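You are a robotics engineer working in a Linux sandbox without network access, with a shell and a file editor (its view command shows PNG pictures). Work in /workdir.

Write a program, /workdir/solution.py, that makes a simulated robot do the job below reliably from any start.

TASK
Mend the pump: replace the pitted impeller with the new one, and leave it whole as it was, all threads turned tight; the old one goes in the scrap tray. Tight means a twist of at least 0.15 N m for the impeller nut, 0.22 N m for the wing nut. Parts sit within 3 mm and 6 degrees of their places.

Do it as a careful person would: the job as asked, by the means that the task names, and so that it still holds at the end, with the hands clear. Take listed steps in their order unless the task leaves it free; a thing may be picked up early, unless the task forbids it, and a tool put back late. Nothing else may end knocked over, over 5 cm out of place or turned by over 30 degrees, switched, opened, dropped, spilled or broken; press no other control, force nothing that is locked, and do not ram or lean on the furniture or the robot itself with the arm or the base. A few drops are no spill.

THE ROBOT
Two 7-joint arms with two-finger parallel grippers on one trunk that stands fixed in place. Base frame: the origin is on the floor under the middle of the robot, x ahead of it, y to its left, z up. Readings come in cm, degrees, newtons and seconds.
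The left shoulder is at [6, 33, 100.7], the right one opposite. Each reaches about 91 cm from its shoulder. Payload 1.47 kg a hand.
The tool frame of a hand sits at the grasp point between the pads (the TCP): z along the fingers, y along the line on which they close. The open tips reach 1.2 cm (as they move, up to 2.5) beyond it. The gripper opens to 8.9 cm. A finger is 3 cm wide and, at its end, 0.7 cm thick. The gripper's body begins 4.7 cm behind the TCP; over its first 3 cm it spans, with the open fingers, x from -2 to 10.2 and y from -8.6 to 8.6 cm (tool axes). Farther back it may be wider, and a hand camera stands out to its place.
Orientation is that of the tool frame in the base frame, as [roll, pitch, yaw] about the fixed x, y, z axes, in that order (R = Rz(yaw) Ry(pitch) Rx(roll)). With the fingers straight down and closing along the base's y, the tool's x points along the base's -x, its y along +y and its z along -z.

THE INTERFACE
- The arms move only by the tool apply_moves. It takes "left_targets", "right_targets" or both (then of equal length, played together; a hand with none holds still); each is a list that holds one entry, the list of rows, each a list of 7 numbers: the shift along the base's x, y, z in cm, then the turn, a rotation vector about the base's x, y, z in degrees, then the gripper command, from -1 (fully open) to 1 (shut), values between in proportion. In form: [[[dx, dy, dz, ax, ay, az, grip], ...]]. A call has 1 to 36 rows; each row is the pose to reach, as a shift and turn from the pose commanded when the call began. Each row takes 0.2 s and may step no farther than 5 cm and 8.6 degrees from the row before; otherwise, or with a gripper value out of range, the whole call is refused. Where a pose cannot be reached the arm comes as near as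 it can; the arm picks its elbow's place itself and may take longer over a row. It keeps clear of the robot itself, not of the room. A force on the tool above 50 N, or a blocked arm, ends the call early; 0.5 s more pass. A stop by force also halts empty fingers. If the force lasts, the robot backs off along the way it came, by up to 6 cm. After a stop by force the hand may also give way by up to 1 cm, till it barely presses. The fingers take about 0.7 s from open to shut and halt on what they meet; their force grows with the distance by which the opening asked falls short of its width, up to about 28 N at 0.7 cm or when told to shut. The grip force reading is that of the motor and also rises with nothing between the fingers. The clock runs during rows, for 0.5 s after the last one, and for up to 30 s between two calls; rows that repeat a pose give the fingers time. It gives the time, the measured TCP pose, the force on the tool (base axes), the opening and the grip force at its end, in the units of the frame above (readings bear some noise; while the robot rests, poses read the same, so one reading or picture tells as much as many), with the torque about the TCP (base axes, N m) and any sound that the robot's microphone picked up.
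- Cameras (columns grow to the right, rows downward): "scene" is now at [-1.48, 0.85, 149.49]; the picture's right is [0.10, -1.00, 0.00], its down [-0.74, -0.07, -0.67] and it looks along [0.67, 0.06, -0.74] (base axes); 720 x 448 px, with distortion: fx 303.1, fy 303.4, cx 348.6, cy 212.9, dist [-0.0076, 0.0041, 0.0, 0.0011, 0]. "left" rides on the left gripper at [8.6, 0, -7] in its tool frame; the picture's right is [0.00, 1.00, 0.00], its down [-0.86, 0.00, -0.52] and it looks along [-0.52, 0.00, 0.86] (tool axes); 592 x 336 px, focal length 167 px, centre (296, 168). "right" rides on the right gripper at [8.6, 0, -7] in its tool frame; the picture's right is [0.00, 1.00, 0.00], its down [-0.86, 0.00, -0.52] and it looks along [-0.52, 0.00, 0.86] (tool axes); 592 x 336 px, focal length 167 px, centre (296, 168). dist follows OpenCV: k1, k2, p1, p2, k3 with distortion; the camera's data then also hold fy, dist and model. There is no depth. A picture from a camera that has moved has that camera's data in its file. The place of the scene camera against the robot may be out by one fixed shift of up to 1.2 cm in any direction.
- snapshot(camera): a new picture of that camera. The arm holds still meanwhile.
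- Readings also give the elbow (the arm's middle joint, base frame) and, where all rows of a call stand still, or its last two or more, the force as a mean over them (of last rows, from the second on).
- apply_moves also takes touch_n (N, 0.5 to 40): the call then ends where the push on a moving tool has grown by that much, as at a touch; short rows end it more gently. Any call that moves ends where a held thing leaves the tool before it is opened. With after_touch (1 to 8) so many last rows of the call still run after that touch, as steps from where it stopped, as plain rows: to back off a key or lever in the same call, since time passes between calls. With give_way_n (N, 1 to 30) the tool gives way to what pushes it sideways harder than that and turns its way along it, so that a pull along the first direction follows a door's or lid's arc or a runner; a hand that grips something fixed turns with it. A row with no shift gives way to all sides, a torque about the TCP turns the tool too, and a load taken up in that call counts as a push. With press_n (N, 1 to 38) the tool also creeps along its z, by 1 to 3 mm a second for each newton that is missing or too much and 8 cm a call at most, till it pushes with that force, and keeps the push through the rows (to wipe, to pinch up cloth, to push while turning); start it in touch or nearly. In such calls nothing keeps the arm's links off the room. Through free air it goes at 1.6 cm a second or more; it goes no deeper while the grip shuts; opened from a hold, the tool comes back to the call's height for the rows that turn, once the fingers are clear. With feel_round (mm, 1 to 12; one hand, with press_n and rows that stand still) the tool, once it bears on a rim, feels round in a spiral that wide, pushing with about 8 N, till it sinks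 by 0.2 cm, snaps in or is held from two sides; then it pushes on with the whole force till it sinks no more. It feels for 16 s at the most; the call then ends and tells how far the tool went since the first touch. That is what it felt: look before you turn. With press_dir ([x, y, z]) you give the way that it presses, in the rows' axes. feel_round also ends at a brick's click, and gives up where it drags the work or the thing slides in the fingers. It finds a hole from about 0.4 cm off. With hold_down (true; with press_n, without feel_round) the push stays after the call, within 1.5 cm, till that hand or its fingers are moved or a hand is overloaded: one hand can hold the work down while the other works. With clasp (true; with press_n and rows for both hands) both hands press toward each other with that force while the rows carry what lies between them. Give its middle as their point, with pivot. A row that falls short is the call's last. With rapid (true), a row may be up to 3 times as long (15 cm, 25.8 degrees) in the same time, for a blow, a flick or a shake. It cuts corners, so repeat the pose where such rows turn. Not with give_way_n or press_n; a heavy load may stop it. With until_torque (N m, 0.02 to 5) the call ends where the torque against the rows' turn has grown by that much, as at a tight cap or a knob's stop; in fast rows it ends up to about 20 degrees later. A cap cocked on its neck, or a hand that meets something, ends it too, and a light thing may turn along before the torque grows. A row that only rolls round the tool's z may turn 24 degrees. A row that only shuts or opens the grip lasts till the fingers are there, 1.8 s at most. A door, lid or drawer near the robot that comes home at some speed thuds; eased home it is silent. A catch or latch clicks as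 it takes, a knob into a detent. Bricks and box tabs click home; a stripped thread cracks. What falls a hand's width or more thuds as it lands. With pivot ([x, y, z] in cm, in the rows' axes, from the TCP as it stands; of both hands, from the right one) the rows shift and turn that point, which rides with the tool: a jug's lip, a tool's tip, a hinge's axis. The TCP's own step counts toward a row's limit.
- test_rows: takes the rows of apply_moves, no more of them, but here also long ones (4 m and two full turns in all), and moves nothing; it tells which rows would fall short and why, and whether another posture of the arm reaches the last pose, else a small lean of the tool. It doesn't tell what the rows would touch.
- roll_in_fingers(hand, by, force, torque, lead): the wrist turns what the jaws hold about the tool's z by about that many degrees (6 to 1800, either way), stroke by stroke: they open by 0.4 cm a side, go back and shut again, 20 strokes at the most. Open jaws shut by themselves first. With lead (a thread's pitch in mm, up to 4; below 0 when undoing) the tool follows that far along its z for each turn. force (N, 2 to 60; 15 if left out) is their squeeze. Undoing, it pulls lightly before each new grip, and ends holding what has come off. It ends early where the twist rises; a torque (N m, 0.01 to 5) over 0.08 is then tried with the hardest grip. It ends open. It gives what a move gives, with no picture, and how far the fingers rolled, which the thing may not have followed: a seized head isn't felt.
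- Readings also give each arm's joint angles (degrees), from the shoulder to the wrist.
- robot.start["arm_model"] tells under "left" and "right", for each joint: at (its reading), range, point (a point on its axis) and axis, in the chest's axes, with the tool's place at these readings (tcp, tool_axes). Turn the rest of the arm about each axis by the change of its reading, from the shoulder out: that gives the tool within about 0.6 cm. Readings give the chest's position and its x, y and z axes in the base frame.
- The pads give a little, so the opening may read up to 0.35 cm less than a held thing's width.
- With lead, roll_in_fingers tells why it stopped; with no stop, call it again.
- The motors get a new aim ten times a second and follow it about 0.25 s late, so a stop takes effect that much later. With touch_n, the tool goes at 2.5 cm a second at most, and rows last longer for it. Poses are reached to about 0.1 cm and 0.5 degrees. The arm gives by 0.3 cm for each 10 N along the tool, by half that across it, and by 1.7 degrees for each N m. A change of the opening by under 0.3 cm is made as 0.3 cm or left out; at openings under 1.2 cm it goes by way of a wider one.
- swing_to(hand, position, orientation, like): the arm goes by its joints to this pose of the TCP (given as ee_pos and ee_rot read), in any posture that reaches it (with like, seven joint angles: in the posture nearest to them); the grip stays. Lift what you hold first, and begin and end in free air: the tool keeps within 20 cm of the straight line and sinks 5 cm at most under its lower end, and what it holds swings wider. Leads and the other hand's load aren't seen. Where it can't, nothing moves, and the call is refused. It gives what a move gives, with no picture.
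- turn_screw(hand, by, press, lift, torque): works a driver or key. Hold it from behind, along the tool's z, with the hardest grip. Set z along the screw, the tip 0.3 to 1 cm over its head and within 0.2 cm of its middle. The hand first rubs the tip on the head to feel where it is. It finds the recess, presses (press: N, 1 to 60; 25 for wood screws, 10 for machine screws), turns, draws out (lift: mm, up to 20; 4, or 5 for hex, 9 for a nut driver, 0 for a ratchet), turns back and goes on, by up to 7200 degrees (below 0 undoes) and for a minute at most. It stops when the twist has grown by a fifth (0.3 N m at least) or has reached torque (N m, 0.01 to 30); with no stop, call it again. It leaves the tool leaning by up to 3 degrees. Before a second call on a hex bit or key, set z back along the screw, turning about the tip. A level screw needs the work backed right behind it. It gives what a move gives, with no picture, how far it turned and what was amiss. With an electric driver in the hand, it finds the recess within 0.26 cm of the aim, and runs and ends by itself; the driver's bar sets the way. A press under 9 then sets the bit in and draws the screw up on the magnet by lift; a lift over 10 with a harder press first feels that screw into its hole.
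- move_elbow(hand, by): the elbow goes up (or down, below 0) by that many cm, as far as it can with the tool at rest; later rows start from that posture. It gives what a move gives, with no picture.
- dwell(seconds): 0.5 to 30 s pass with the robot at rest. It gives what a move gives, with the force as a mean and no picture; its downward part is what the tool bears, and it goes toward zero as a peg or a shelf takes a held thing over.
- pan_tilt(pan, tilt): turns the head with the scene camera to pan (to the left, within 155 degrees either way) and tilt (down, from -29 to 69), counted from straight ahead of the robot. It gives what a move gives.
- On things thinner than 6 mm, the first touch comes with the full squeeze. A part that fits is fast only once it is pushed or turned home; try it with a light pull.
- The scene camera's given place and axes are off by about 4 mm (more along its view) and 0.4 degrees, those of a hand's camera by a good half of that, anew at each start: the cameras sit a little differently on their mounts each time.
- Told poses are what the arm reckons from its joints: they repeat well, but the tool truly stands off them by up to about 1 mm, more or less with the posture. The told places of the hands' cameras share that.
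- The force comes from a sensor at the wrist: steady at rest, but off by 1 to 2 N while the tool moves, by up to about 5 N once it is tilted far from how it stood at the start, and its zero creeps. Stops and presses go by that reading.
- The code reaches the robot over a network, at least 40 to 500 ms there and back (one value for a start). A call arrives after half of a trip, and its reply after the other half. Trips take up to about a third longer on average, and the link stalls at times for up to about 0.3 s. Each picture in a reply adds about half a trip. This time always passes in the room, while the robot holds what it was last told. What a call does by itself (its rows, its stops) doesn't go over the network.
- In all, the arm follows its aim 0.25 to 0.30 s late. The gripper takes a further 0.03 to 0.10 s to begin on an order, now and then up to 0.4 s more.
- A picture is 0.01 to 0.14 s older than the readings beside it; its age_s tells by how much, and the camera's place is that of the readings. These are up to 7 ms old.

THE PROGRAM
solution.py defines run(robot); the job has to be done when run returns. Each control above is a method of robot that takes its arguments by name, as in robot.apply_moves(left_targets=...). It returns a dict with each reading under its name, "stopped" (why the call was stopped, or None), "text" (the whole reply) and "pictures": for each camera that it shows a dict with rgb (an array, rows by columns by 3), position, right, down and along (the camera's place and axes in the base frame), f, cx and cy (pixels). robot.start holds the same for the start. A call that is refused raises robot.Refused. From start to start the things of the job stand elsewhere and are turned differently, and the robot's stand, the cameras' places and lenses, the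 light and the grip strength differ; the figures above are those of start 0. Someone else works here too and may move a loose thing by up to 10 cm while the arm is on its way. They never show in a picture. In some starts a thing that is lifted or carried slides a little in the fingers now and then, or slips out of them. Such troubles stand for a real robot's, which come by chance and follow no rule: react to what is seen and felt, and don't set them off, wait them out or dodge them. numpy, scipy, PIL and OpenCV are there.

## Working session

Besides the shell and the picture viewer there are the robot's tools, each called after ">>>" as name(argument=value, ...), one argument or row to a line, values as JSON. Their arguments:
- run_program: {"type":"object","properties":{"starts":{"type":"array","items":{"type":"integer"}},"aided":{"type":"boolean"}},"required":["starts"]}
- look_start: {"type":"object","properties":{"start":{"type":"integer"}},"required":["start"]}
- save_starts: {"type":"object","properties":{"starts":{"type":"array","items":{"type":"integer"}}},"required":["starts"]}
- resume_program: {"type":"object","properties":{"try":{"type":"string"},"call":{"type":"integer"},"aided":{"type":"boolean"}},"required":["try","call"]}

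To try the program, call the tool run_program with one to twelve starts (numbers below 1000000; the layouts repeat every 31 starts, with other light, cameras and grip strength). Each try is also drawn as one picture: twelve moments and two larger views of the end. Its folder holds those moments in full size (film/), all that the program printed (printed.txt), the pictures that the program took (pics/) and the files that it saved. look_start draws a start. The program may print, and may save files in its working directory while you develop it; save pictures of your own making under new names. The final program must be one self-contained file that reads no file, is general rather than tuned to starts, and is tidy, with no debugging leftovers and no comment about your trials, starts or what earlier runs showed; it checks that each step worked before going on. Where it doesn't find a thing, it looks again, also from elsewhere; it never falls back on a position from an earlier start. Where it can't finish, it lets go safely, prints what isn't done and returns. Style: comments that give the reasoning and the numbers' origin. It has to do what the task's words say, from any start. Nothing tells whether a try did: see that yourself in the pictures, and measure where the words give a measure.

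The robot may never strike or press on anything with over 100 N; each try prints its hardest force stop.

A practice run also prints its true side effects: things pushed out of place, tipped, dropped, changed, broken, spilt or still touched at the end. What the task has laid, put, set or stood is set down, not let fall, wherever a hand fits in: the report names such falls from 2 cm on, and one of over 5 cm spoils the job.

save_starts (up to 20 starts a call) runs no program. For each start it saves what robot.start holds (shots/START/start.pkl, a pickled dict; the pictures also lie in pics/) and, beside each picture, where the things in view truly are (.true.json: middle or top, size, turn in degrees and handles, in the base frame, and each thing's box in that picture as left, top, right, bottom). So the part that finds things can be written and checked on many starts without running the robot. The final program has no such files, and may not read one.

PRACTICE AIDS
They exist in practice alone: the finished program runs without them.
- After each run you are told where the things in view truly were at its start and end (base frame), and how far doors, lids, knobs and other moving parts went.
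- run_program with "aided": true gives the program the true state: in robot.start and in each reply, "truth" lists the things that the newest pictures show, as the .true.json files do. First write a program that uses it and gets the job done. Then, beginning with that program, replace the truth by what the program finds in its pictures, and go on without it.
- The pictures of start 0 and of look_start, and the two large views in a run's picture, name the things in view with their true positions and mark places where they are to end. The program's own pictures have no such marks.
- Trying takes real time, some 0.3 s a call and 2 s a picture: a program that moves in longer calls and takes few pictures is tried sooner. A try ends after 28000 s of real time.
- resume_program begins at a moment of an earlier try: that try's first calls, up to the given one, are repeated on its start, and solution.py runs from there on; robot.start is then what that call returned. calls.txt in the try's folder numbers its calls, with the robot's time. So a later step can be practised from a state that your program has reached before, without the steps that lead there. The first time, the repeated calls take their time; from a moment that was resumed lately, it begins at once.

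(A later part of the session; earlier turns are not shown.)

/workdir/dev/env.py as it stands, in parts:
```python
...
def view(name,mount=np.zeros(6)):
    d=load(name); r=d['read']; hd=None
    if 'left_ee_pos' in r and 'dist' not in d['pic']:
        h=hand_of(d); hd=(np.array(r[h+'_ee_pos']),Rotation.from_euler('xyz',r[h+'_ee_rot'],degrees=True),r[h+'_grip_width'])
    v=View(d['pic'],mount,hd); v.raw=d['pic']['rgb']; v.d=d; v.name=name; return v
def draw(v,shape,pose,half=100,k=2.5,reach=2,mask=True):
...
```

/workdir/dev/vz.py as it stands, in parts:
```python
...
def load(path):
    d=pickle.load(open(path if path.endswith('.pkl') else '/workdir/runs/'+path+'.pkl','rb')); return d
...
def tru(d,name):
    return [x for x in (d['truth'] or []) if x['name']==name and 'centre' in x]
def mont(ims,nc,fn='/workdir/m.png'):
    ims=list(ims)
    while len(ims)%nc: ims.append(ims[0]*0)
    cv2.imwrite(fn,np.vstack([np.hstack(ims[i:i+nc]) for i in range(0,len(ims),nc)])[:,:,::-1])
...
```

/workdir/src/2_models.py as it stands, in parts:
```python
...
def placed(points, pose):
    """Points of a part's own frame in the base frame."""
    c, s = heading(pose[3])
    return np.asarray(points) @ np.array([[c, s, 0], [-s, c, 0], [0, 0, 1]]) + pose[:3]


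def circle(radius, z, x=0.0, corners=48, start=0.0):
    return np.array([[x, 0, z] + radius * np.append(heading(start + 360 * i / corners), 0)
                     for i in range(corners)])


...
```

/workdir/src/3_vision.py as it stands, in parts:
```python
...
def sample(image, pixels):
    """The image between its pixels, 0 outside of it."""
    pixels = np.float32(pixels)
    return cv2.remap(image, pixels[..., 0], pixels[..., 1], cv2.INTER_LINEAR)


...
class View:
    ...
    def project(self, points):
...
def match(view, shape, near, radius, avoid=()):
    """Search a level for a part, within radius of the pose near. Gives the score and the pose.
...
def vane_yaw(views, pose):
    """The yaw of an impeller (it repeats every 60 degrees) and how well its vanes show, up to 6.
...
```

View /workdir/runs/012_start0/film.png

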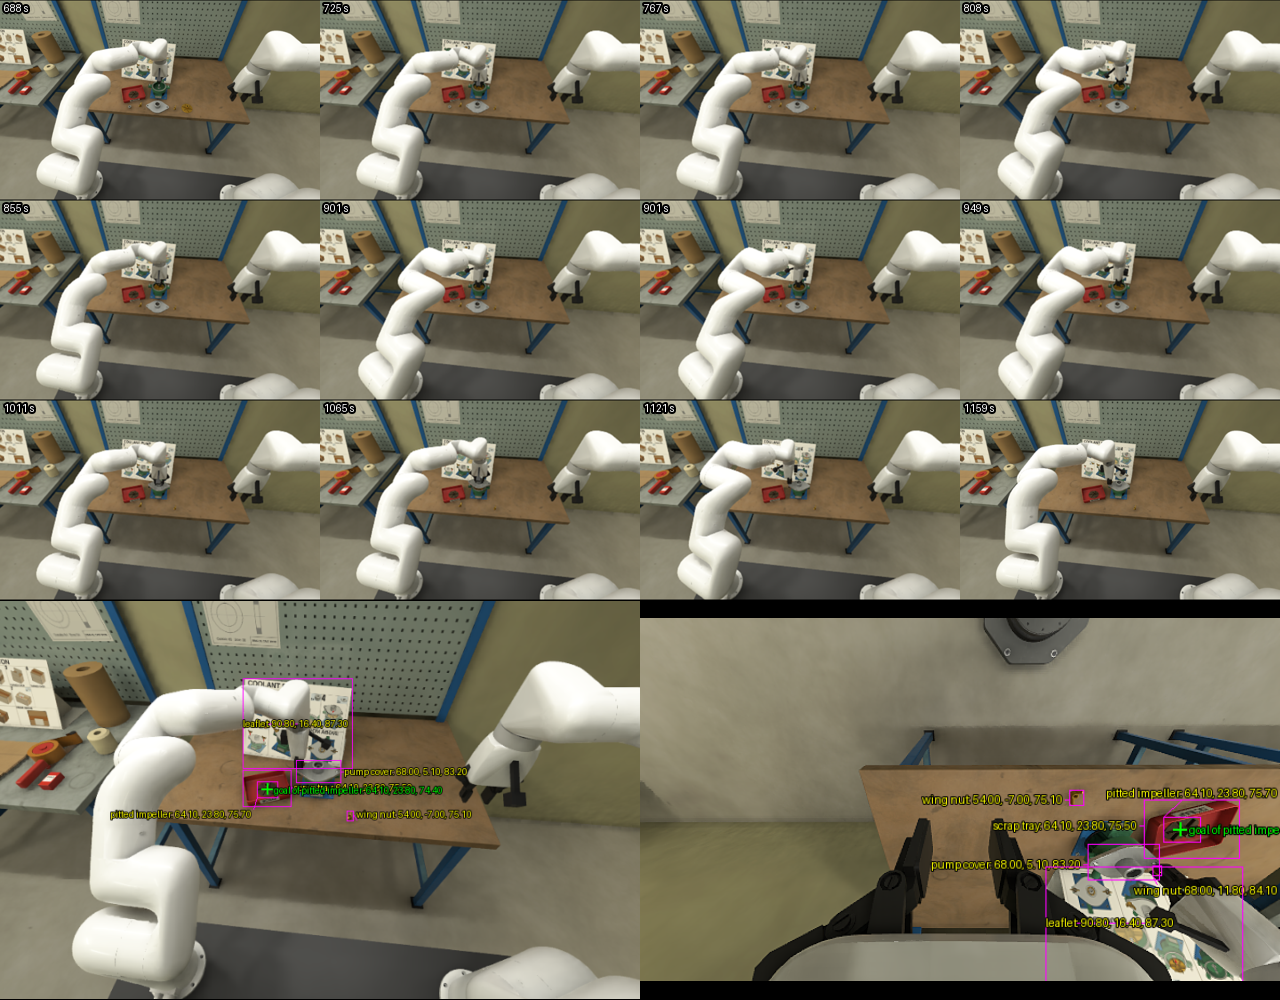

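```bash
cd /workdir; ls runs/*/*.pkl | sed 's/runs\///; s/.pkl//' | tr '\n' ' '; cat > dev/t12.py <<'E'
exec(open('/workdir/dev/env.py').read())
M=pickle.load(open('/workdir/dev/mounts.pkl','rb'))
ims=[]
for name,shape,tn in [('012_start0/c1',COVER,'pump cover'),('007_start0/c3',COVER,'pump cover'),('008_start0/i4',NEW_IMPELLER,'new impeller'),('008_start0/i5',NEW_IMPELLER,'new impeller'),('004_start0/b1',COVER,'pump cover'),('012_start0/w1',WING_NUT,'wing nut'),('012_start0/w2',WING_NUT,'wing nut'),('008_start0/n5',NUT,'impeller nut')]:
    v=view(name,M['0l']); r=v.d['read']; tcp=np.array(r['left_ee_pos'])
    T=sorted(tru(v.d,tn),key=lambda t:np.linalg.norm(np.array(t['centre'])-tcp))
    if not T: print(name,'no truth',tcp,r['left_grip_width']); continue
    t=T[0]; p0=np.array([*t['centre'][:2],t['foot_top_z'][0],t['yaw']],float)
    print(name,'tcp',tcp,r['left_grip_width'],'truth',p0,t['tilt'])
    for d in ([0,0,0,0],[.15,-.1,.15,3],[-.15,.1,-.15,-3]):
        p,q,_=fit([v],shape,p0+d,[.3,.3,.3,5 if shape.period else 0]); print('   ',p-p0+[.11,-.09,0,0],round(q,2))
    if shape is NEW_IMPELLER: print('  vanes',vane_yaw([v],p))
    ims.append(draw(v,shape,p,half=80,k=2.4))
mont(ims,4)
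E
python3 dev/t12.py
```

```text
003_start0/a0 003_start0/a1 003_start0/a10 003_start0/a11 003_start0/a2 003_start0/a3 003_start0/a4 003_start0/a5 003_start0/a6 003_start0/a7 003_start0/a8 003_start0/a9 004_start0/a0 004_start0/a1 004_start0/a2 004_start0/a3 004_start0/a4 004_start0/a5 004_start0/a6 004_start0/a7 004_start0/b0 004_start0/b1 004_start0/b2 004_start0/b3 004_start0/w0 004_start0/w2 004_start0/w4 004_start0/w6 004_start0/w8 005_start0/c0 005_start0/c1 005_start0/c2 005_start0/c3 006_start0/d0 007_start0/c0 007_start0/c1 007_start0/c2 007_start0/c3 007_start0/c4 007_start0/c5 007_start0/c6 007_start0/left_w0 007_start0/left_w1 007_start0/left_w2 007_start0/left_w3 007_start0/left_w4 007_start0/left_w5 007_start0/n0 007_start0/n1 007_start0/n2 007_start0/n3 007_start0/right_w0 007_start0/right_w1 007_start0/right_w2 007_start0/right_w3 007_start0/right_w4 007_start0/right_w5 007_start0/s0 007_start4/c0 007_start4/c1 007_start4/c2 007_start4/c3 007_start4/c4 007_start4/c5 007_start4/c6 007_start4/left_w0 007_start4/left_w1 007_start4/left_w2 007_start4/left_w3 007_start4/left_w4 007_start4/left_w5 007_start4/n0 007_start4/n1 007_start4/n2 007_start4/n3 007_start4/right_w0 007_start4/right_w1 007_start4/right_w2 007_start4/right_w3 007_start4/right_w4 007_start4/right_w5 007_start4/s0 008_start0/e0 008_start0/e1 008_start0/e2 008_start0/e3 008_start0/i0 008_start0/i1 008_start0/i2 008_start0/i3 008_start0/i4 008_start0/i5 008_start0/n4 008_start0/n5 008_start0/n6 008_start0/n7 008_start0/n8 008_start0/o0 008_start0/o1 008_start0/o2 008_start0/o3 008_start0/o4 009_start0/e0 009_start0/e1 009_start0/e2 009_start0/i1 009_start0/i3 009_start0/i4 009_start0/i5 009_start0/o2 009_start0/o3 009_start0/o4 011_start0/f0 011_start0/f1 011_start0/f2 011_start0/f3 011_start0/i1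 011_start0/i4 012_start0/c0 012_start0/c1 012_start0/f3 012_start0/w0 012_start0/w1 012_start0/w2 012_start0/c1 tcp [67.95  5.02 89.43] 4.22 truth [ 67.9   5.   85.5 -90. ] 0
    [ 0.039 -0.042 -0.01   0.404] 0.61
    [ 0.04  -0.045 -0.007  0.439] 0.61
    [ 0.039 -0.04  -0.012  0.372] 0.61
007_start0/c3 tcp [68.02  5.   89.32] 4.22 truth [ 68.    4.9  85.3 -90. ] 0
    [ 0.055  0.034 -0.001  0.07 ] 0.59
    [0.056 0.031 0.002 0.106] 0.59
    [ 0.054  0.037 -0.002  0.015] 0.59
008_start0/i4 tcp [68.02  5.01 89.51] 2.21 truth [ 68.1   5.   85.9 -90. ] 0
    [ 0.011 -0.065 -0.04   0.   ] 0.96
    [ 0.011 -0.065 -0.035  3.   ] 0.97
    [ 0.009 -0.061 -0.045 -3.   ] 0.96
  vanes (np.float64(-90.94952381627346), np.float64(2.8132556080818176))
008_start0/i5 tcp [68.    5.04 87.8 ] 2.21 truth [ 68.1   5.   84.2 -90. ] 0
    [-0.051 -0.049 -0.013  0.   ] 0.96
    [-0.052 -0.05  -0.008  3.   ] 0.96
    [-0.05  -0.048 -0.018 -3.   ] 0.96
  vanes (np.float64(-90.72419148664856), np.float64(3.025271773338318))
004_start0/b1 tcp [67.96 11.77 85.05] 1.6 truth [ 68.    5.   81.4 -90. ] 0
    [-0.017  0.004 -0.057  0.319] 0.96
    [-0.017  0.003 -0.055  0.518] 0.94
    [-0.017  0.006 -0.058  0.173] 0.96
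012_start0/w1 tcp [54.23 16.93 76.71] 1.6 truth [ 54.2  16.9  74.  161. ] 0
    [-0.022 -0.047 -0.04   0.269] 0.86
    [-0.007 -0.09  -0.047  2.326] 0.86
    [-0.013 -0.012 -0.05  -1.934] 0.88
012_start0/w2 tcp [68.04 11.91 87.48] 1.6 truth [68.1 11.9 84.8 90. ] 0
    [-0.011 -0.041 -0.07  -0.001] 0.8
    [-0.024 -0.016 -0.034  1.018] 0.8
    [ 0.01  -0.059 -0.106 -1.544] 0.82
008_start0/n5 tcp [67.93  5.1  89.06] 2.21 truth [68.  5. 86. 50.] 1
    [ 0.037 -0.077 -0.045  0.   ] 0.48
    [ 0.106 -0.077 -0.039  3.   ] 0.44
    [ 0.014 -0.066 -0.044 -3.   ] 0.5
```

View /workdir/m.png

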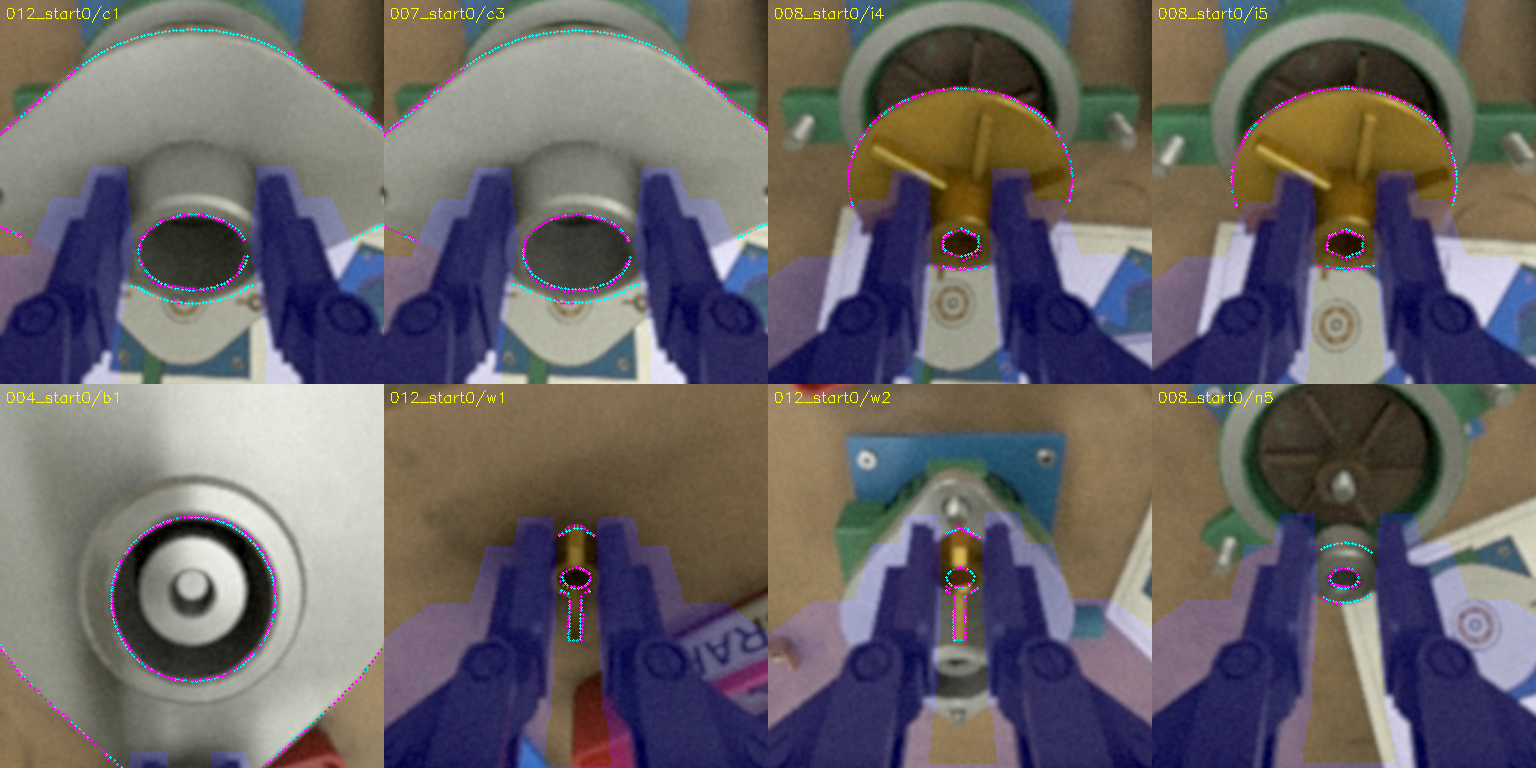

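```bash
cd /workdir; cat > dev/t13.py <<'E'
exec(open('/workdir/dev/env.py').read())
M=pickle.load(open('/workdir/dev/mounts.pkl','rb'))
ims=[]
L=[('008_start0/'+n,NUT,'impeller nut') for n in 'n4 n6 n7 n8 e0 e1'.split()]+[('007_start0/n0',NUT,'impeller nut'),('007_start0/n2',NUT,'impeller nut'),('011_start0/f0',NUT,'impeller nut'),('011_start0/f3',NUT,'impeller nut')]+[('008_start0/'+n,OLD_IMPELLER,'pitted impeller') for n in 'o0 o1 o2 o3 o4'.split()]+[('009_start0/'+n,OLD_IMPELLER,'pitted impeller') for n in 'o2 o3 o4'.split()]+[('011_start0/'+n,NEW_IMPELLER,'new impeller') for n in 'f0 f1 f2 f3'.split()]+[('009_start0/o4',TRAY,'scrap tray'),('009_start0/o3',TRAY,'scrap tray')]
for name,shape,tn in L:
    v=view(name,M['0l']); r=v.d['read']; tcp=np.array(r['left_ee_pos'])
    T=sorted(tru(v.d,tn),key=lambda t:np.linalg.norm(np.array(t['centre'])-tcp))
    if not T: print(name,'no truth',tcp,r['left_grip_width']); continue
    t=T[0]; p0=np.array([*t['centre'][:2],t['foot_top_z'][0],t['yaw']],float)
    s,pm=match(v,shape,p0+[2,1,0,0],8 if p0[2]<75 else 3)
    p,q,_=fit([v],shape,pm,[.3,.3,0.05,5 if shape.period else 0])
    print(name,'tcp',tcp,r['left_grip_width'],'truth',p0,t['tilt'],'match %.2f'%s,pm-p0,'fit',p-p0+[.11,-.09,0,0],round(q,2), vane_yaw([v],p) if 'impeller' in tn and 'nut' not in tn else '')
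    ims.append(draw(v,shape,p,half=60,k=2.1))
mont(ims,6)
E
python3 dev/t13.py
```

```text
008_start0/n4 tcp [67.93  5.03 86.55] 2.21 truth [68.   5.  83.5 50. ] 1 match 0.47 [ 2.66 -0.98  0.    0.  ] fit [ 2.855 -0.968  0.     0.   ] 0.21 
008_start0/n6 tcp [51.98 24.04 77.  ] 3.57 truth [52. 24. 74. 86.] 0 match 0.73 [-0.16  0.04  0.    0.  ] fit [-0.064 -0.046 -0.001  0.   ] 0.7 
008_start0/n7 tcp [52.01 24.1  81.06] 3.57 truth [52. 24. 74. 86.] 0 match 0.80 [-0.16  0.1   0.    0.  ] fit [-0.052 -0.012  0.     0.   ] 0.94 
008_start0/n8 tcp [51.98 24.01 89.95] 3.57 truth [52. 24. 74. 86.] 0 match 0.76 [-0.16 -0.02  0.    0.  ] fit [-0.034 -0.095  0.     0.   ] 0.98 
008_start0/e0 tcp [67.94  4.89 86.46] 8.87 truth [52. 24. 74. 86.] 0 match 0.25 [ 1.76 -2.3   0.    0.  ] fit [ 1.87 -2.39  0.    0.  ] 0.0 
008_start0/e1 tcp [67.96  4.96 86.45] 8.87 truth [52. 24. 74. 86.] 0 match 0.31 [ 5.6  -5.12  0.    0.  ] fit [ 5.71 -5.21  0.    0.  ] 0.0 
007_start0/n0 tcp [68.01  5.01 88.42] 5.51 truth [ 68.    5.   82.4 -90. ] 0 match 0.66 [-0.16  0.1   0.    0.  ] fit [-0.031 -0.025  0.003  0.   ] 0.78 
007_start0/n2 tcp [67.98  5.01 88.45] 5.51 truth [ 68.    5.   82.4 -90. ] 0 match 0.51 [-0.34  0.04  0.    0.  ] fit [-0.067 -0.02  -0.002  0.   ] 0.79 
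011_start0/f0 tcp [67.88  4.98 88.35] 3.4 truth [52.1 23.9 74.  83. ] 0 match 0.27 [ 9.14 -1.1   0.    0.  ] fit [ 9.232 -1.186  0.     0.   ] 0.18 
011_start0/f3 tcp [67.98  5.07 88.74] 3.4 truth [ 68.    5.   82.7 156. ] 0 match 0.86 [-0.16 -0.08  0.    0.  ] fit [-0.034 -0.119 -0.003  0.   ] 0.88 
008_start0/o0 tcp [67.95  4.86 88.93] 3.16 truth [ 68.    5.   79.8 -90. ] 0 match 0.79 [-0.016  0.118  0.     0.   ] fit [-0.072 -0.056  0.004  0.   ] 0.74 (np.float64(-90.25144866411323), np.float64(3.7019985020160675))
008_start0/o1 tcp [68.01  5.   83.49] 2.21 truth [ 68.    5.   79.8 -90. ] 0 match 0.79 [0.11  0.118 0.    0.   ] fit [ 0.095 -0.098 -0.     0.   ] 0.52 (np.float64(-91.69678949584849), np.float64(2.513100288808346))
008_start0/o2 tcp [67.97  4.94 88.52] 0.0 truth [ 68.    5.   79.8 -90. ] 0 match 0.78 [0.11  0.118 0.    0.   ] fit [-0.072 -0.058  0.003  0.   ] 0.69 (np.float64(-90.33607901978131), np.float64(3.5330675840377808))
008_start0/o3 tcp [64.11 23.89 88.97] 0.0 truth [ 68.    5.   79.8 -90. ] 0 match 0.61 [ 0.362 -0.638  0.     0.   ] fit [ 0.622 -0.989  0.011  0.   ] 0.32 (np.float64(-64.28357607508697), np.float64(1.3591501116752625))
008_start0/o4 tcp [64.1  23.78 84.01] 3.6 truth [ 68.    5.   79.8 -90. ] 0 match 0.57 [ 0.614 -1.142  0.     0.   ] fit [ 1.06  -1.609  0.023  0.   ] 0.19 (np.float64(-60.88775726333074), np.float64(3.065085917711258))
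009_start0/o2 tcp [68.06  5.01 83.53] 0.95 truth [ 64.1  23.8  74.4 -90. ] 0 match 0.44 [-0.142  0.118  0.     0.   ] fit [-0.04  -0.066 -0.005  0.   ] 0.56 (np.float64(-90.47887565201746), np.float64(5.952985525131226))
009_start0/o3 tcp [67.79  5.16 83.6 ] 0.99 truth [ 64.1  23.8  74.4 -90. ] 0 match 0.48 [-0.142  0.118  0.     0.   ] fit [-0.02  -0.086 -0.006  0.   ] 0.61 (np.float64(-90.54079416117196), np.float64(5.955897212028503))
009_start0/o4 tcp [66.46  6.8  84.15] 3.67 truth [ 64.1  23.8  74.4 -90. ] 0 match 0.52 [-0.142  0.118  0.     0.   ] fit [-0.053 -0.088 -0.005  0.   ] 0.6 (np.float64(-90.86761764102617), np.float64(5.870507180690765))
011_start0/f0 tcp [67.88  4.98 88.35] 3.4 truth [ 68.    5.   79.8 -86. ] 0 match 0.81 [-0.016  0.118  0.     0.   ] fit [-0.071 -0.066  0.011  0.   ] 0.75 (np.float64(-86.74795619431636), np.float64(3.5437610149383545))
011_start0/f1 tcp [52.02 24.05 89.07] 3.4 truth [ 68.    5.   79.8 -86. ] 0 match 0.62 [ 1.37  -1.268  0.     0.   ] fit [ 1.593 -1.358  0.004  0.   ] 0.62 (np.float64(-85.12626627554052), np.float64(0.061847984790802))
011_start0/f2 tcp [67.99  5.07 87.43] 2.18 truth [ 68.    5.   79.8 -86. ] 0 match 0.79 [-0.142 -0.008  0.     0.   ] fit [-0.031 -0.032  0.006  0.   ] 0.67 (np.float64(-86.07303308013381), np.float64(2.7415343075990677))
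011_start0/f3 tcp [67.98  5.07 88.74] 3.4 truth [ 68.    5.   79.8 -97. ] 0 match 0.68 [-0.142 -0.008  0.     0.   ] fit [0.007 0.014 0.006 0.   ] 0.56 (np.float64(-96.37819787406194), np.float64(3.310515344142914))
009_start0/o4 tcp [66.46  6.8  84.15] 3.67 truth [ 64.1  23.8  74.  -69. ] 0 match 0.69 [-0.372  0.322  0.     0.   ] fit [-0.23   0.105 -0.025  1.814] 0.49 
009_start0/o3 tcp [67.79  5.16 83.6 ] 0.99 truth [ 64.1  23.8  74.  -69. ] 0 match 0.70 [-0.372 -0.017  0.     0.   ] fit [-0.187  0.003 -0.022  1.457] 0.53 
```

View /workdir/m.png

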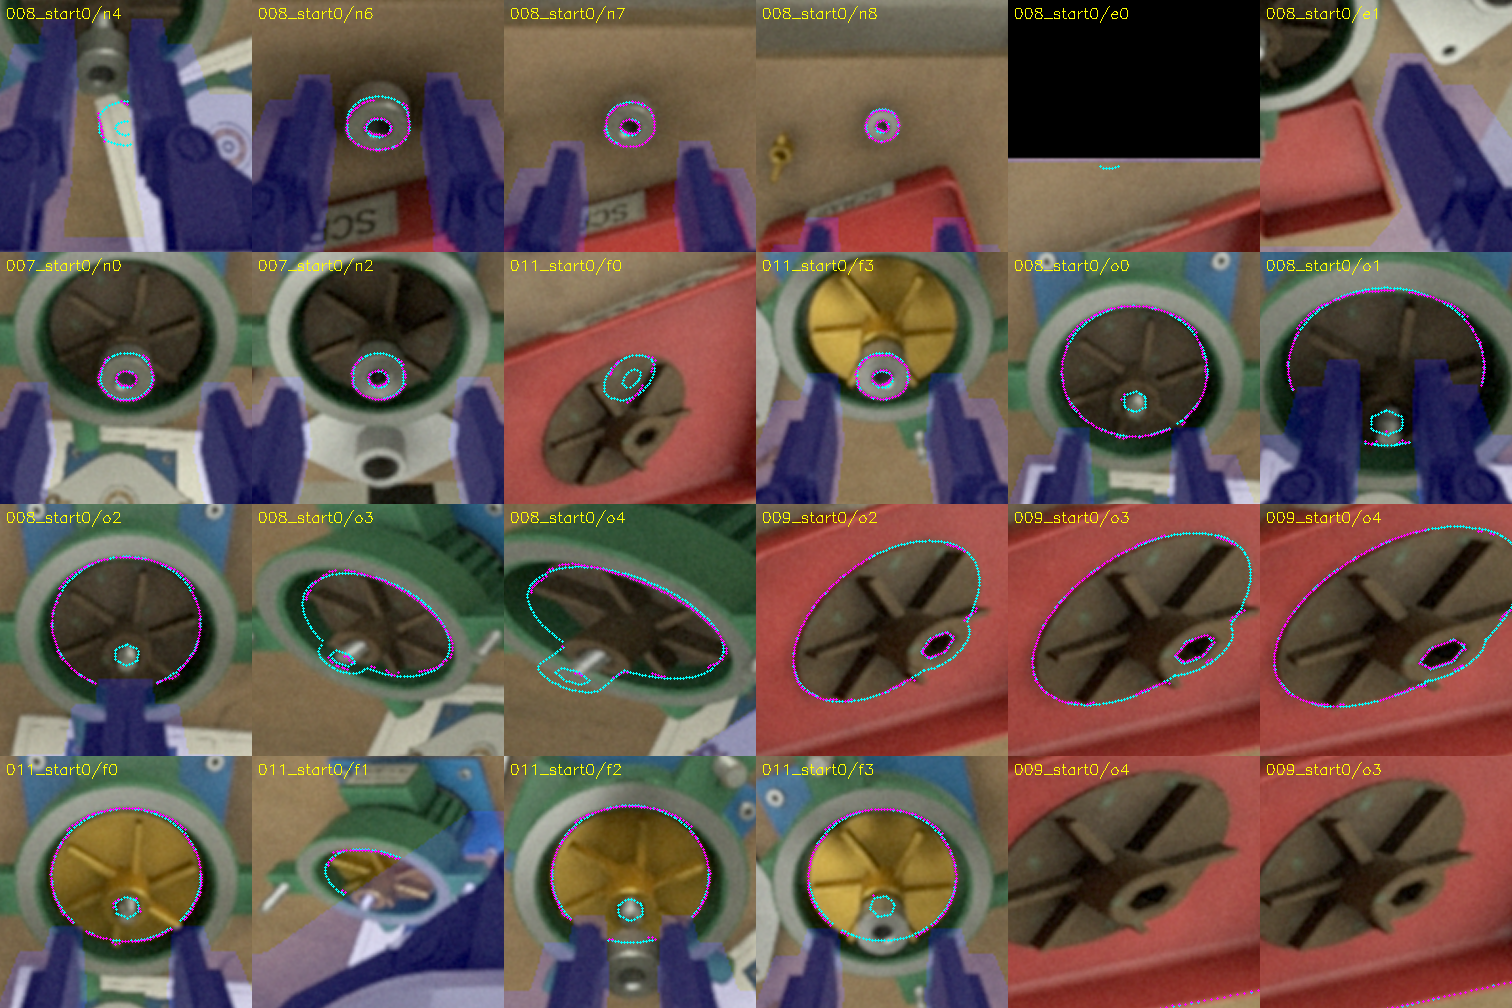

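```bash
cd /workdir; cat > dev/t14.py <<'E'
exec(open('/workdir/dev/env.py').read())
M=pickle.load(open('/workdir/dev/mounts.pkl','rb'))
ims=[]
for name,p0 in [('009_start0/o3',[64.1,23.8,74.4,0]),('011_start0/f1',[64.1,23.8,74.4,0]),('011_start0/f0',[64.1,23.8,74.4,0]),('008_start0/o0',[68,5,79.8,0]),('007_start4/n0',[68,0,79.8,0]),('009_start0/e0',[68,5,79.8,0]),('009_start0/e1',[68,5,79.8,0]),('009_start0/e2',[68,5,79.8,0]),('009_start0/i1',[68,5,79.8,0]),('008_start0/i1',[68,5,79.8,0])]:
    v=view(name,M['0l']); p0=np.array(p0,float)
    pts=np.vstack([circle(r,0.25) for r in (1.8,2.4,3.0,3.4)]); px=v.project(placed(pts,p0))[None]
    print(name,[np.percentile(sample(c,px),[10,50,90]) for c in (v.u,v.v,v.light)], match(v,OLD_IMPELLER,p0,1))
    ims.append(draw(v,OLD_IMPELLER,p0,half=60,k=2.5))
mont(ims,5)
E
python3 dev/t14.py
```

```text
009_start0/o3 [array([0.171, 0.225, 0.422]), array([0.249, 0.315, 0.55 ]), array([0.166, 0.506, 0.697])] (0.4820532500743866, array([63.974, 23.926, 74.4  ,  0.   ]))
011_start0/f1 [array([0.172, 0.225, 0.443]), array([0.249, 0.3  , 0.372]), array([0.476, 0.604, 0.676])] (0.307692289352417, array([63.974, 23.8  , 74.4  ,  0.   ]))
011_start0/f0 [array([0.164, 0.218, 0.333]), array([0.243, 0.298, 0.422]), array([0.295, 0.553, 0.697])] (0.43819460272789, array([63.974, 23.8  , 74.4  ,  0.   ]))
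008_start0/o0 [array([0.115, 0.189, 0.23 ]), array([0.25 , 0.32 , 0.414]), array([0.268, 0.399, 0.523])] (0.794804573059082, array([68.   ,  5.126, 79.8  ,  0.   ]))
007_start4/n0 [array([-0.007,  0.184,  0.241]), array([0.144, 0.302, 0.458]), array([0.209, 0.391, 0.739])] (0.7428362965583801, array([67.874,  0.   , 79.8  ,  0.   ]))
009_start0/e0 [array([-0.629, -0.533, -0.465]), array([0.315, 0.386, 0.478]), array([0.401, 0.563, 0.876])] (6.467103958129883e-06, array([66.992,  4.622, 79.8  ,  0.   ]))
009_start0/e1 [array([-0.468, -0.336, -0.268]), array([0.229, 0.281, 0.362]), array([0.53 , 0.831, 1.005])] (5.8531761169433594e-05, array([66.992,  4.622, 79.8  ,  0.   ]))
009_start0/e2 [array([-0.604, -0.491, -0.396]), array([0.309, 0.371, 0.479]), array([0.423, 0.554, 0.842])] (0.004692822694778442, array([66.992,  4.622, 79.8  ,  0.   ]))
009_start0/i1 [array([-0.602, -0.038,  0.047]), array([0.111, 0.184, 0.367]), array([0.212, 0.314, 1.324])] (2.181775198550895e-05, array([67.118,  5.63 , 79.8  ,  0.   ]))
008_start0/i1 [array([-0.499,  0.   ,  0.   ]), array([0.   , 0.   , 0.464]), array([0.   , 0.   , 0.614])] (0.02363526076078415, array([67.622,  6.008, 79.8  ,  0.   ]))
```

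View /workdir/m.png

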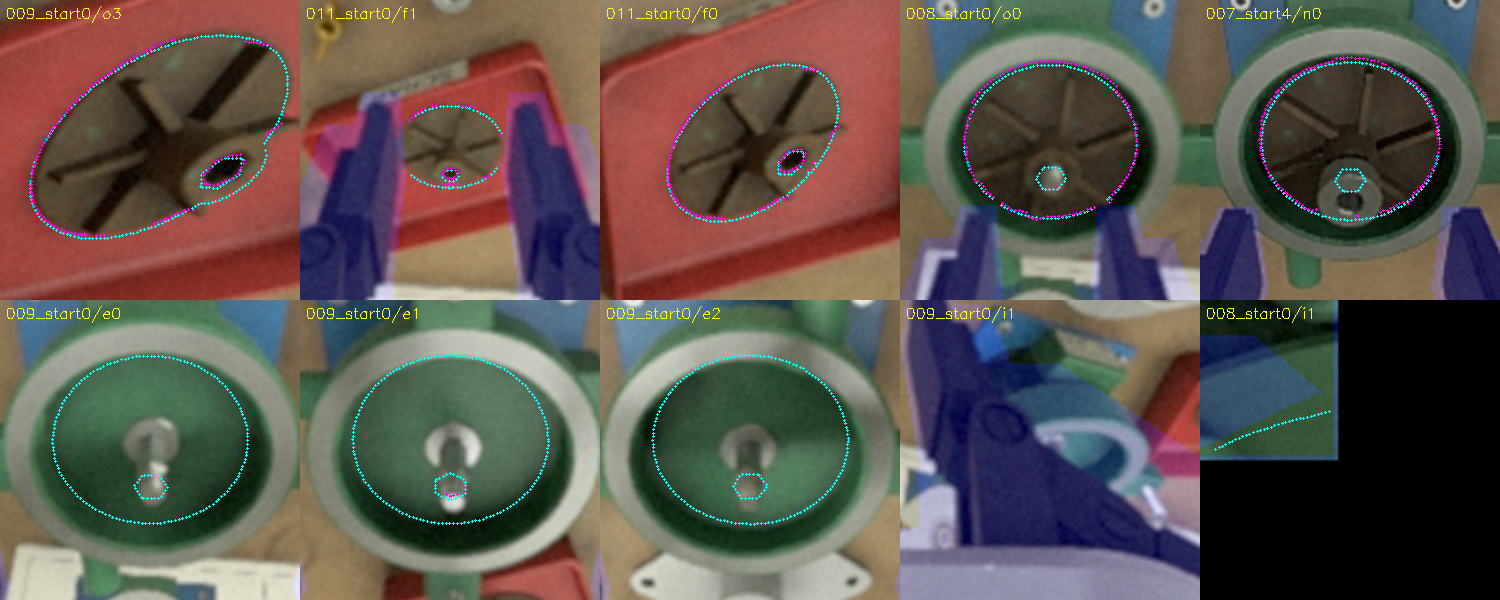

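```bash
cd /workdir; grep cam runs/013_start0/printed.txt | cut -c1-170; cat > dev/t15.py <<'E'
exec(open('/workdir/dev/env.py').read())
A=[]
for s in range(31):
    d=pickle.load(open(f'/workdir/shots/{s}/start.pkl','rb'))
    for h in ('left','right'):
        p=d['pictures'][h]; R=Rotation.from_euler('xyz',d[h+'_ee_rot'],degrees=True)
        A.append([*R.inv().apply(np.array(p['position'])-d[h+'_ee_pos']),*R.inv().apply(p['along']),*R.inv().apply(p['right']),p['f'],p['cx'],p['cy']])
A=np.array(A); print(A.mean(0)); print(A.std(0)); print(A[:6]); print(d.keys()); print({k:v for k,v in p.items() if k!='rgb'}); print(d['arm_model']['left'])
E
python3 dev/t15.py; cat runs/012_start0/calls.txt | tail -5 | cut -c1-200
```

```text
[0. 0. 0.] 0 err [ 0.   -0.01  0.02] rot [ 0.1  0.1 -0. ] ('cam', array([-0.06 , -0.033,  0.018])) [-0.2, 0.0, -0.1] [0.01, -0.03, 0.01]
[0. 0. 0.] 0 err [ 0.   -0.01  0.02] rot [ 0.1  0.1 -0. ] ('cam', array([-0.06 , -0.033,  0.018])) [0.0, -0.1, 0.2] [0.03, -0.01, 0.0]
[0. 0. 0.] 0 err [ 0.   -0.01  0.02] rot [ 0.1  0.1 -0. ] ('cam', array([-0.07 , -0.033,  0.018])) [0.0, -0.1, 0.1] [0.02, 0.0, 0.01]
[ 0.  0. -3.] 0 err [-0.07  0.    0.03] rot [ 0.   0.1 -0. ] ('cam', array([-0.138, -0.031,  0.04 ])) [0.2, 0.1, -0.1] [-0.01, 0.02, 0.01]
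[0. 0. 3.] 0 err [-0.06  0.   -0.07] rot [ 0.1  0.1 -0. ] ('cam', array([-0.135, -0.03 ,  0.022])) [-0.1, 0.1, -0.2] [-0.01, -0.02, -0.01]
[ 0.  0. -3.] 0 err [-0.04 -0.1   0.03] rot [ 0.   0.1 -0. ] ('cam', array([-0.11 , -0.083, -0.002])) [0.0, -0.1, 0.1] [0.0, 0.0, 0.0]
[0. 0. 3.] 0 err [-0.02 -0.01 -0.03] rot [ 0.   0.1 -0. ] ('cam', array([-0.093, -0.041, -0.045])) [-0.1, 0.1, -0.4] [-0.02, -0.01, 0.0]
[0. 0. 0.] 90 err [-0.09  0.02 -0.04] rot [-0.   0.1  0.2] ('cam', array([-0.109, -0.044,  0.099])) [-0.6, -0.5, -0.2] [0.08, -0.11, 0.0]
[0. 0. 0.] 90 err [-0.03 -0.1   0.  ] rot [-0.  -0.   0.2] ('cam', array([-0.061, -0.078,  0.001])) [-0.1, -0.5, 0.3] [0.06, -0.02, -0.01]
[0. 0. 0.] 90 err [-0.04  0.01  0.  ] rot [0.2 0.  0.1] ('cam', array([-0.131, -0.066,  0.011])) [-0.1, 0.0, 0.1] [0.01, -0.03, 0.0]
[0. 0. 0.] -90 err [-0.09 -0.04 -0.04] rot [ 0.  -0.  -0.3] ('cam', array([-0.128, -0.042,  0.017])) [0.1, -0.2, 0.1] [0.03, 0.01, -0.01]
[0. 0. 0.] -90 err [ 0.   -0.08  0.02] rot [-0.  -0.  -0.3] ('cam', array([-0.085, -0.017,  0.056])) [-0.2, -0.3, 0.4] [0.04, -0.03, -0.01]
[0. 0. 0.] -90 err [-0.03 -0.03  0.03] rot [ 0.   0.1 -0.1] ('cam', array([-0.094, -0.004,  0.013])) [0.0, 0.1, 0.4] [-0.02, -0.01, 0.01]
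[  8.561   0.001  -7.048  -0.517   0.      0.856  -0.      1.     -0.    166.6   296.    168.   ]
[0.04  0.041 0.016 0.001 0.001 0.    0.001 0.    0.001 0.    0.    0.   ]
[[  8.642  -0.05   -7.095  -0.517   0.002   0.856   0.001   1.     -0.001 166.6   296.    168.   ]
 [  8.58    0.035  -7.07   -0.517   0.003   0.856   0.003   1.     -0.002 166.6   296.    168.   ]
 [  8.535  -0.04   -7.06   -0.518   0.001   0.856   0.      1.     -0.001 166.6   296.    168.   ]
 [  8.588  -0.055  -7.035  -0.517   0.001   0.856   0.001   1.     -0.001 166.6   296.    168.   ]
 [  8.55    0.04   -7.04   -0.516   0.001   0.857   0.      1.     -0.001 166.6   296.    168.   ]
 [  8.54   -0.032  -7.04   -0.516   0.      0.857   0.001   1.      0.    166.6   296.    168.   ]]
dict_keys(['stopped', 'text', 't', 'left_ee_pos', 'left_ee_rot', 'left_force', 'left_ft_torque', 'left_grip_width', 'left_gripper_force', 'left_joint angles', 'left_elbow', 'right_ee_pos', 'right_ee_rot', 'right_force', 'right_ft_torque', 'right_grip_width', 'right_gripper_force', 'right_joint angles', 'right_elbow', 'chest position', 'chest axes', 'head pan, tilt', 'pictures', 'arm_model'])
{'position': array([ 32.83, -20.65, 111.3 ]), 'right': array([ 0.001,  1.   , -0.   ]), 'down': array([ 0.855, -0.   ,  0.518]), 'along': array([ 0.518, -0.001, -0.855]), 'f': 166.6, 'cx': 296.0, 'cy': 168.0, 'age_s': 0.04}
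{'at': [38.29, -18.72, -14.63, 118.12, -4.79, 80.17, -154.71], 'range': [[-175.0, 175.0], [-116.0, 118.0], [-175.0, 175.0], [-3.0, 181.0], [-175.0, 175.0], [-95.0, 178.0], [-175.0, 175.0]], 'point': [[6.0, 33.0, 0.0], [6.0, 33.0, 0.0], [-1.38, 38.83, 27.75], [3.22, 36.89, 29.38], [35.21, 22.52, 31.08], [35.21, 22.52, 31.08], [42.08, 19.3, 21.37]], 'axis': [[0.0, 0.0, -1.0], [0.6197, 0.7848, 0.0], [0.2519, -0.1989, -0.9471], [0.4118, 0.9077, -0.0811], [-0.8911, 0.4197, 0.1724], [0.4263, 0.9046, 0.0011], [0.001, -0.0017, 1.0]], 'slides': [False, False, False, False, False, False, False], 'tcp': [42.06, 19.33, 6.39], 'tool_axes': [[-1.0, -0.001, 0.001], [-0.001, 1.0, 0.0017], [-0.001, 0.0017, -1.0]]}
514 1152.2 s apply_moves
515 1153.7 s apply_moves
516 1156.2 s apply_moves
517 1157.3 s apply_moves
518 1158.4 s apply_moves
```

```bash
cd /workdir; df -h . | tail -1; nproc; free -g | head -2; cat runs/008_start0/printed.txt | cut -c1-230 | grep -v "^      T\|TRUTH" | head -90
```

```text
/dev/vda        252G  1.7G   80G   3% /
2
               total        used        free      shared  buff/cache   available
Mem:               3           0           3           0           0           3
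   >> roll_in_fingers fingers rolled: -850.0 | strokes: 6
roll t 345.9 l [67.98, 5.06, 85.62] [-179.6, 0.4] 334.7 F [-0.2, -0.4, 0.1] T [0.06, -0.02, 0.0] w 3.26 0.1 q7 167.1 q4 62.0
   >> roll_in_fingers fingers rolled: -890.0 | strokes: 6
roll t 417.7 l [67.92, 5.06, 86.0] [179.5, 0.6] 324.2 F [-0.3, -0.4, 0.2] T [0.04, -0.04, -0.01] w 3.23 0.0 q7 159.9 q4 63.2
   >> roll_in_fingers fingers rolled: -180.0 | strokes: 2 | stopped: it has come off its thread and is still held
roll t 434.8 l [67.93, 5.03, 86.55] [179.7, 0.6] 324.1 F [-0.2, -0.2, -0.1] T [0.03, -0.03, -0.01] w 2.21 28.4 q7 160.0 q4 62.5
   >> apply_moves stopped in row 6 (left hand): the force on the tool changed by as much as was asked; the commanded pose now lies on the row's line, as far along as the tool got
setdown t 456.5 l [51.97, 24.05, 76.99] [-179.9, 0.0] 0.3 F [0.1, -0.7, 0.7] T [0.09, 0.03, 0.0] w 2.21 28.4 q7 -154.5 q4 128.3
   >> apply_moves stopped in row 9 (left hand): the force on the tool changed by as much as was asked; the commanded pose now lies on the row's line, as far along as the tool got
vanes t 475.7 l [68.0, 4.96, 83.31] [179.9, 0.0] 0.0 F [-0.7, -0.2, 1.0] T [0.01, -0.05, -0.01] w 3.16 0.3 q7 -144.0 q4 62.4
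hub t 478.2 l [68.01, 5.0, 83.49] [179.8, 0.0] 0.0 F [0.2, 0.4, 0.1] T [0.07, -0.03, 0.0] w 2.21 27.7 q7 -144.0 q4 62.4
up t 480.1 l [67.98, 5.02, 84.41] [179.9, 0.0] 0.0 F [0.4, -0.2, -1.7] T [0.05, -0.02, 0.0] w 2.21 27.8 q7 -144.2 q4 62.1
up t 481.4 l [67.96, 5.02, 85.43] [179.9, 0.0] 0.0 F [-0.2, -0.2, -1.8] T [0.05, -0.04, -0.01] w 2.21 28.2 q7 -144.4 q4 61.2
   >> apply_moves stopped in row 2 (left hand): the held thing left the tool; the commanded pose is now the measured one
up t 482.9 l [67.97, 4.96, 86.47] [-180.0, 0.2] 0.1 F [-0.2, -0.5, 0.5] T [0.07, -0.03, 0.0] w 0.0 22.1 q7 -144.5 q4 60.8
up t 484.1 l [68.0, 4.92, 87.48] [-180.0, 0.2] 0.1 F [-0.4, -0.4, -0.1] T [0.07, -0.05, -0.01] w 0.0 23.2 q7 -144.7 q4 59.7
up t 485.5 l [67.97, 4.94, 88.52] [-180.0, 0.2] 0.1 F [-0.2, -0.2, 0.0] T [0.02, -0.03, -0.02] w 0.0 22.5 q7 -144.9 q4 58.8
setdown t 495.7 l [64.03, 23.87, 77.58] [-179.7, 0.0] -0.1 F [-0.2, -0.2, 0.4] T [0.03, -0.03, 0.0] w 0.0 22.7 q7 -155.6 q4 98.2
   >> apply_moves left hand out of reach, approached as far as the arm can: row 1 (row 1: the arm is stretched; short by 1.3 cm and 5.0 degrees)
   >> apply_moves left hand out of reach, approached as far as the arm can: row 1 (row 1: the arm is stretched; short by 1.5 cm and 5.0 degrees)
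   >> apply_moves stopped in row 9 (right hand): the force on the tool changed by as much as was asked; the commanded pose now lies on the row's line, as far along as the tool got
vanes t 543.3 r [58.05, -19.83, 77.45] [-180.0, -0.1] -0.1 F [1.1, 0.4, 0.6] T [-0.13, 0.13, 0.0] w 4.01 0.1 q7 -175.3 q4 112.3
hub t 545.7 r [58.0, -19.76, 77.55] [-180.0, -0.1] -0.1 F [1.0, 0.0, 0.3] T [-0.06, 0.15, -0.01] w 2.21 28.2 q7 -174.1 q4 112.5
 t 547.4 r [57.91, -19.76, 79.07] [-180.0, -0.1] 0.0 F [0.2, 0.7, -2.0] T [-0.1, 0.05, -0.01] w 2.21 27.4 q7 -171.9 q4 112.5
   >> apply_moves stopped in row 8 (right hand): the force on the tool changed by as much as was asked; the commanded pose now lies on the row's line, as far along as the tool got
setdown t 551.5 r [55.01, -15.46, 77.55] [-180.0, -0.1] -0.1 F [0.8, 0.6, -2.0] T [-0.08, 0.11, -0.01] w 2.21 28.0 q7 -165.9 q4 116.6
   >> apply_moves stopped in row 10 (left hand): the force on the tool changed by as much as was asked; the commanded pose now lies on the row's line, as far along as the tool got
vanes t 572.8 l [55.05, -15.43, 77.44] [179.8, 0.1] 31.9 F [0.0, -0.4, 0.7] T [0.03, -0.02, -0.01] w 4.05 0.7 q7 -90.1 q4 59.3
hub t 576.3 l [54.96, -15.38, 77.57] [179.8, 0.1] 31.9 F [0.4, -1.0, 1.8] T [-0.08, -0.15, 0.0] w 2.21 28.3 q7 -89.9 q4 59.9
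```

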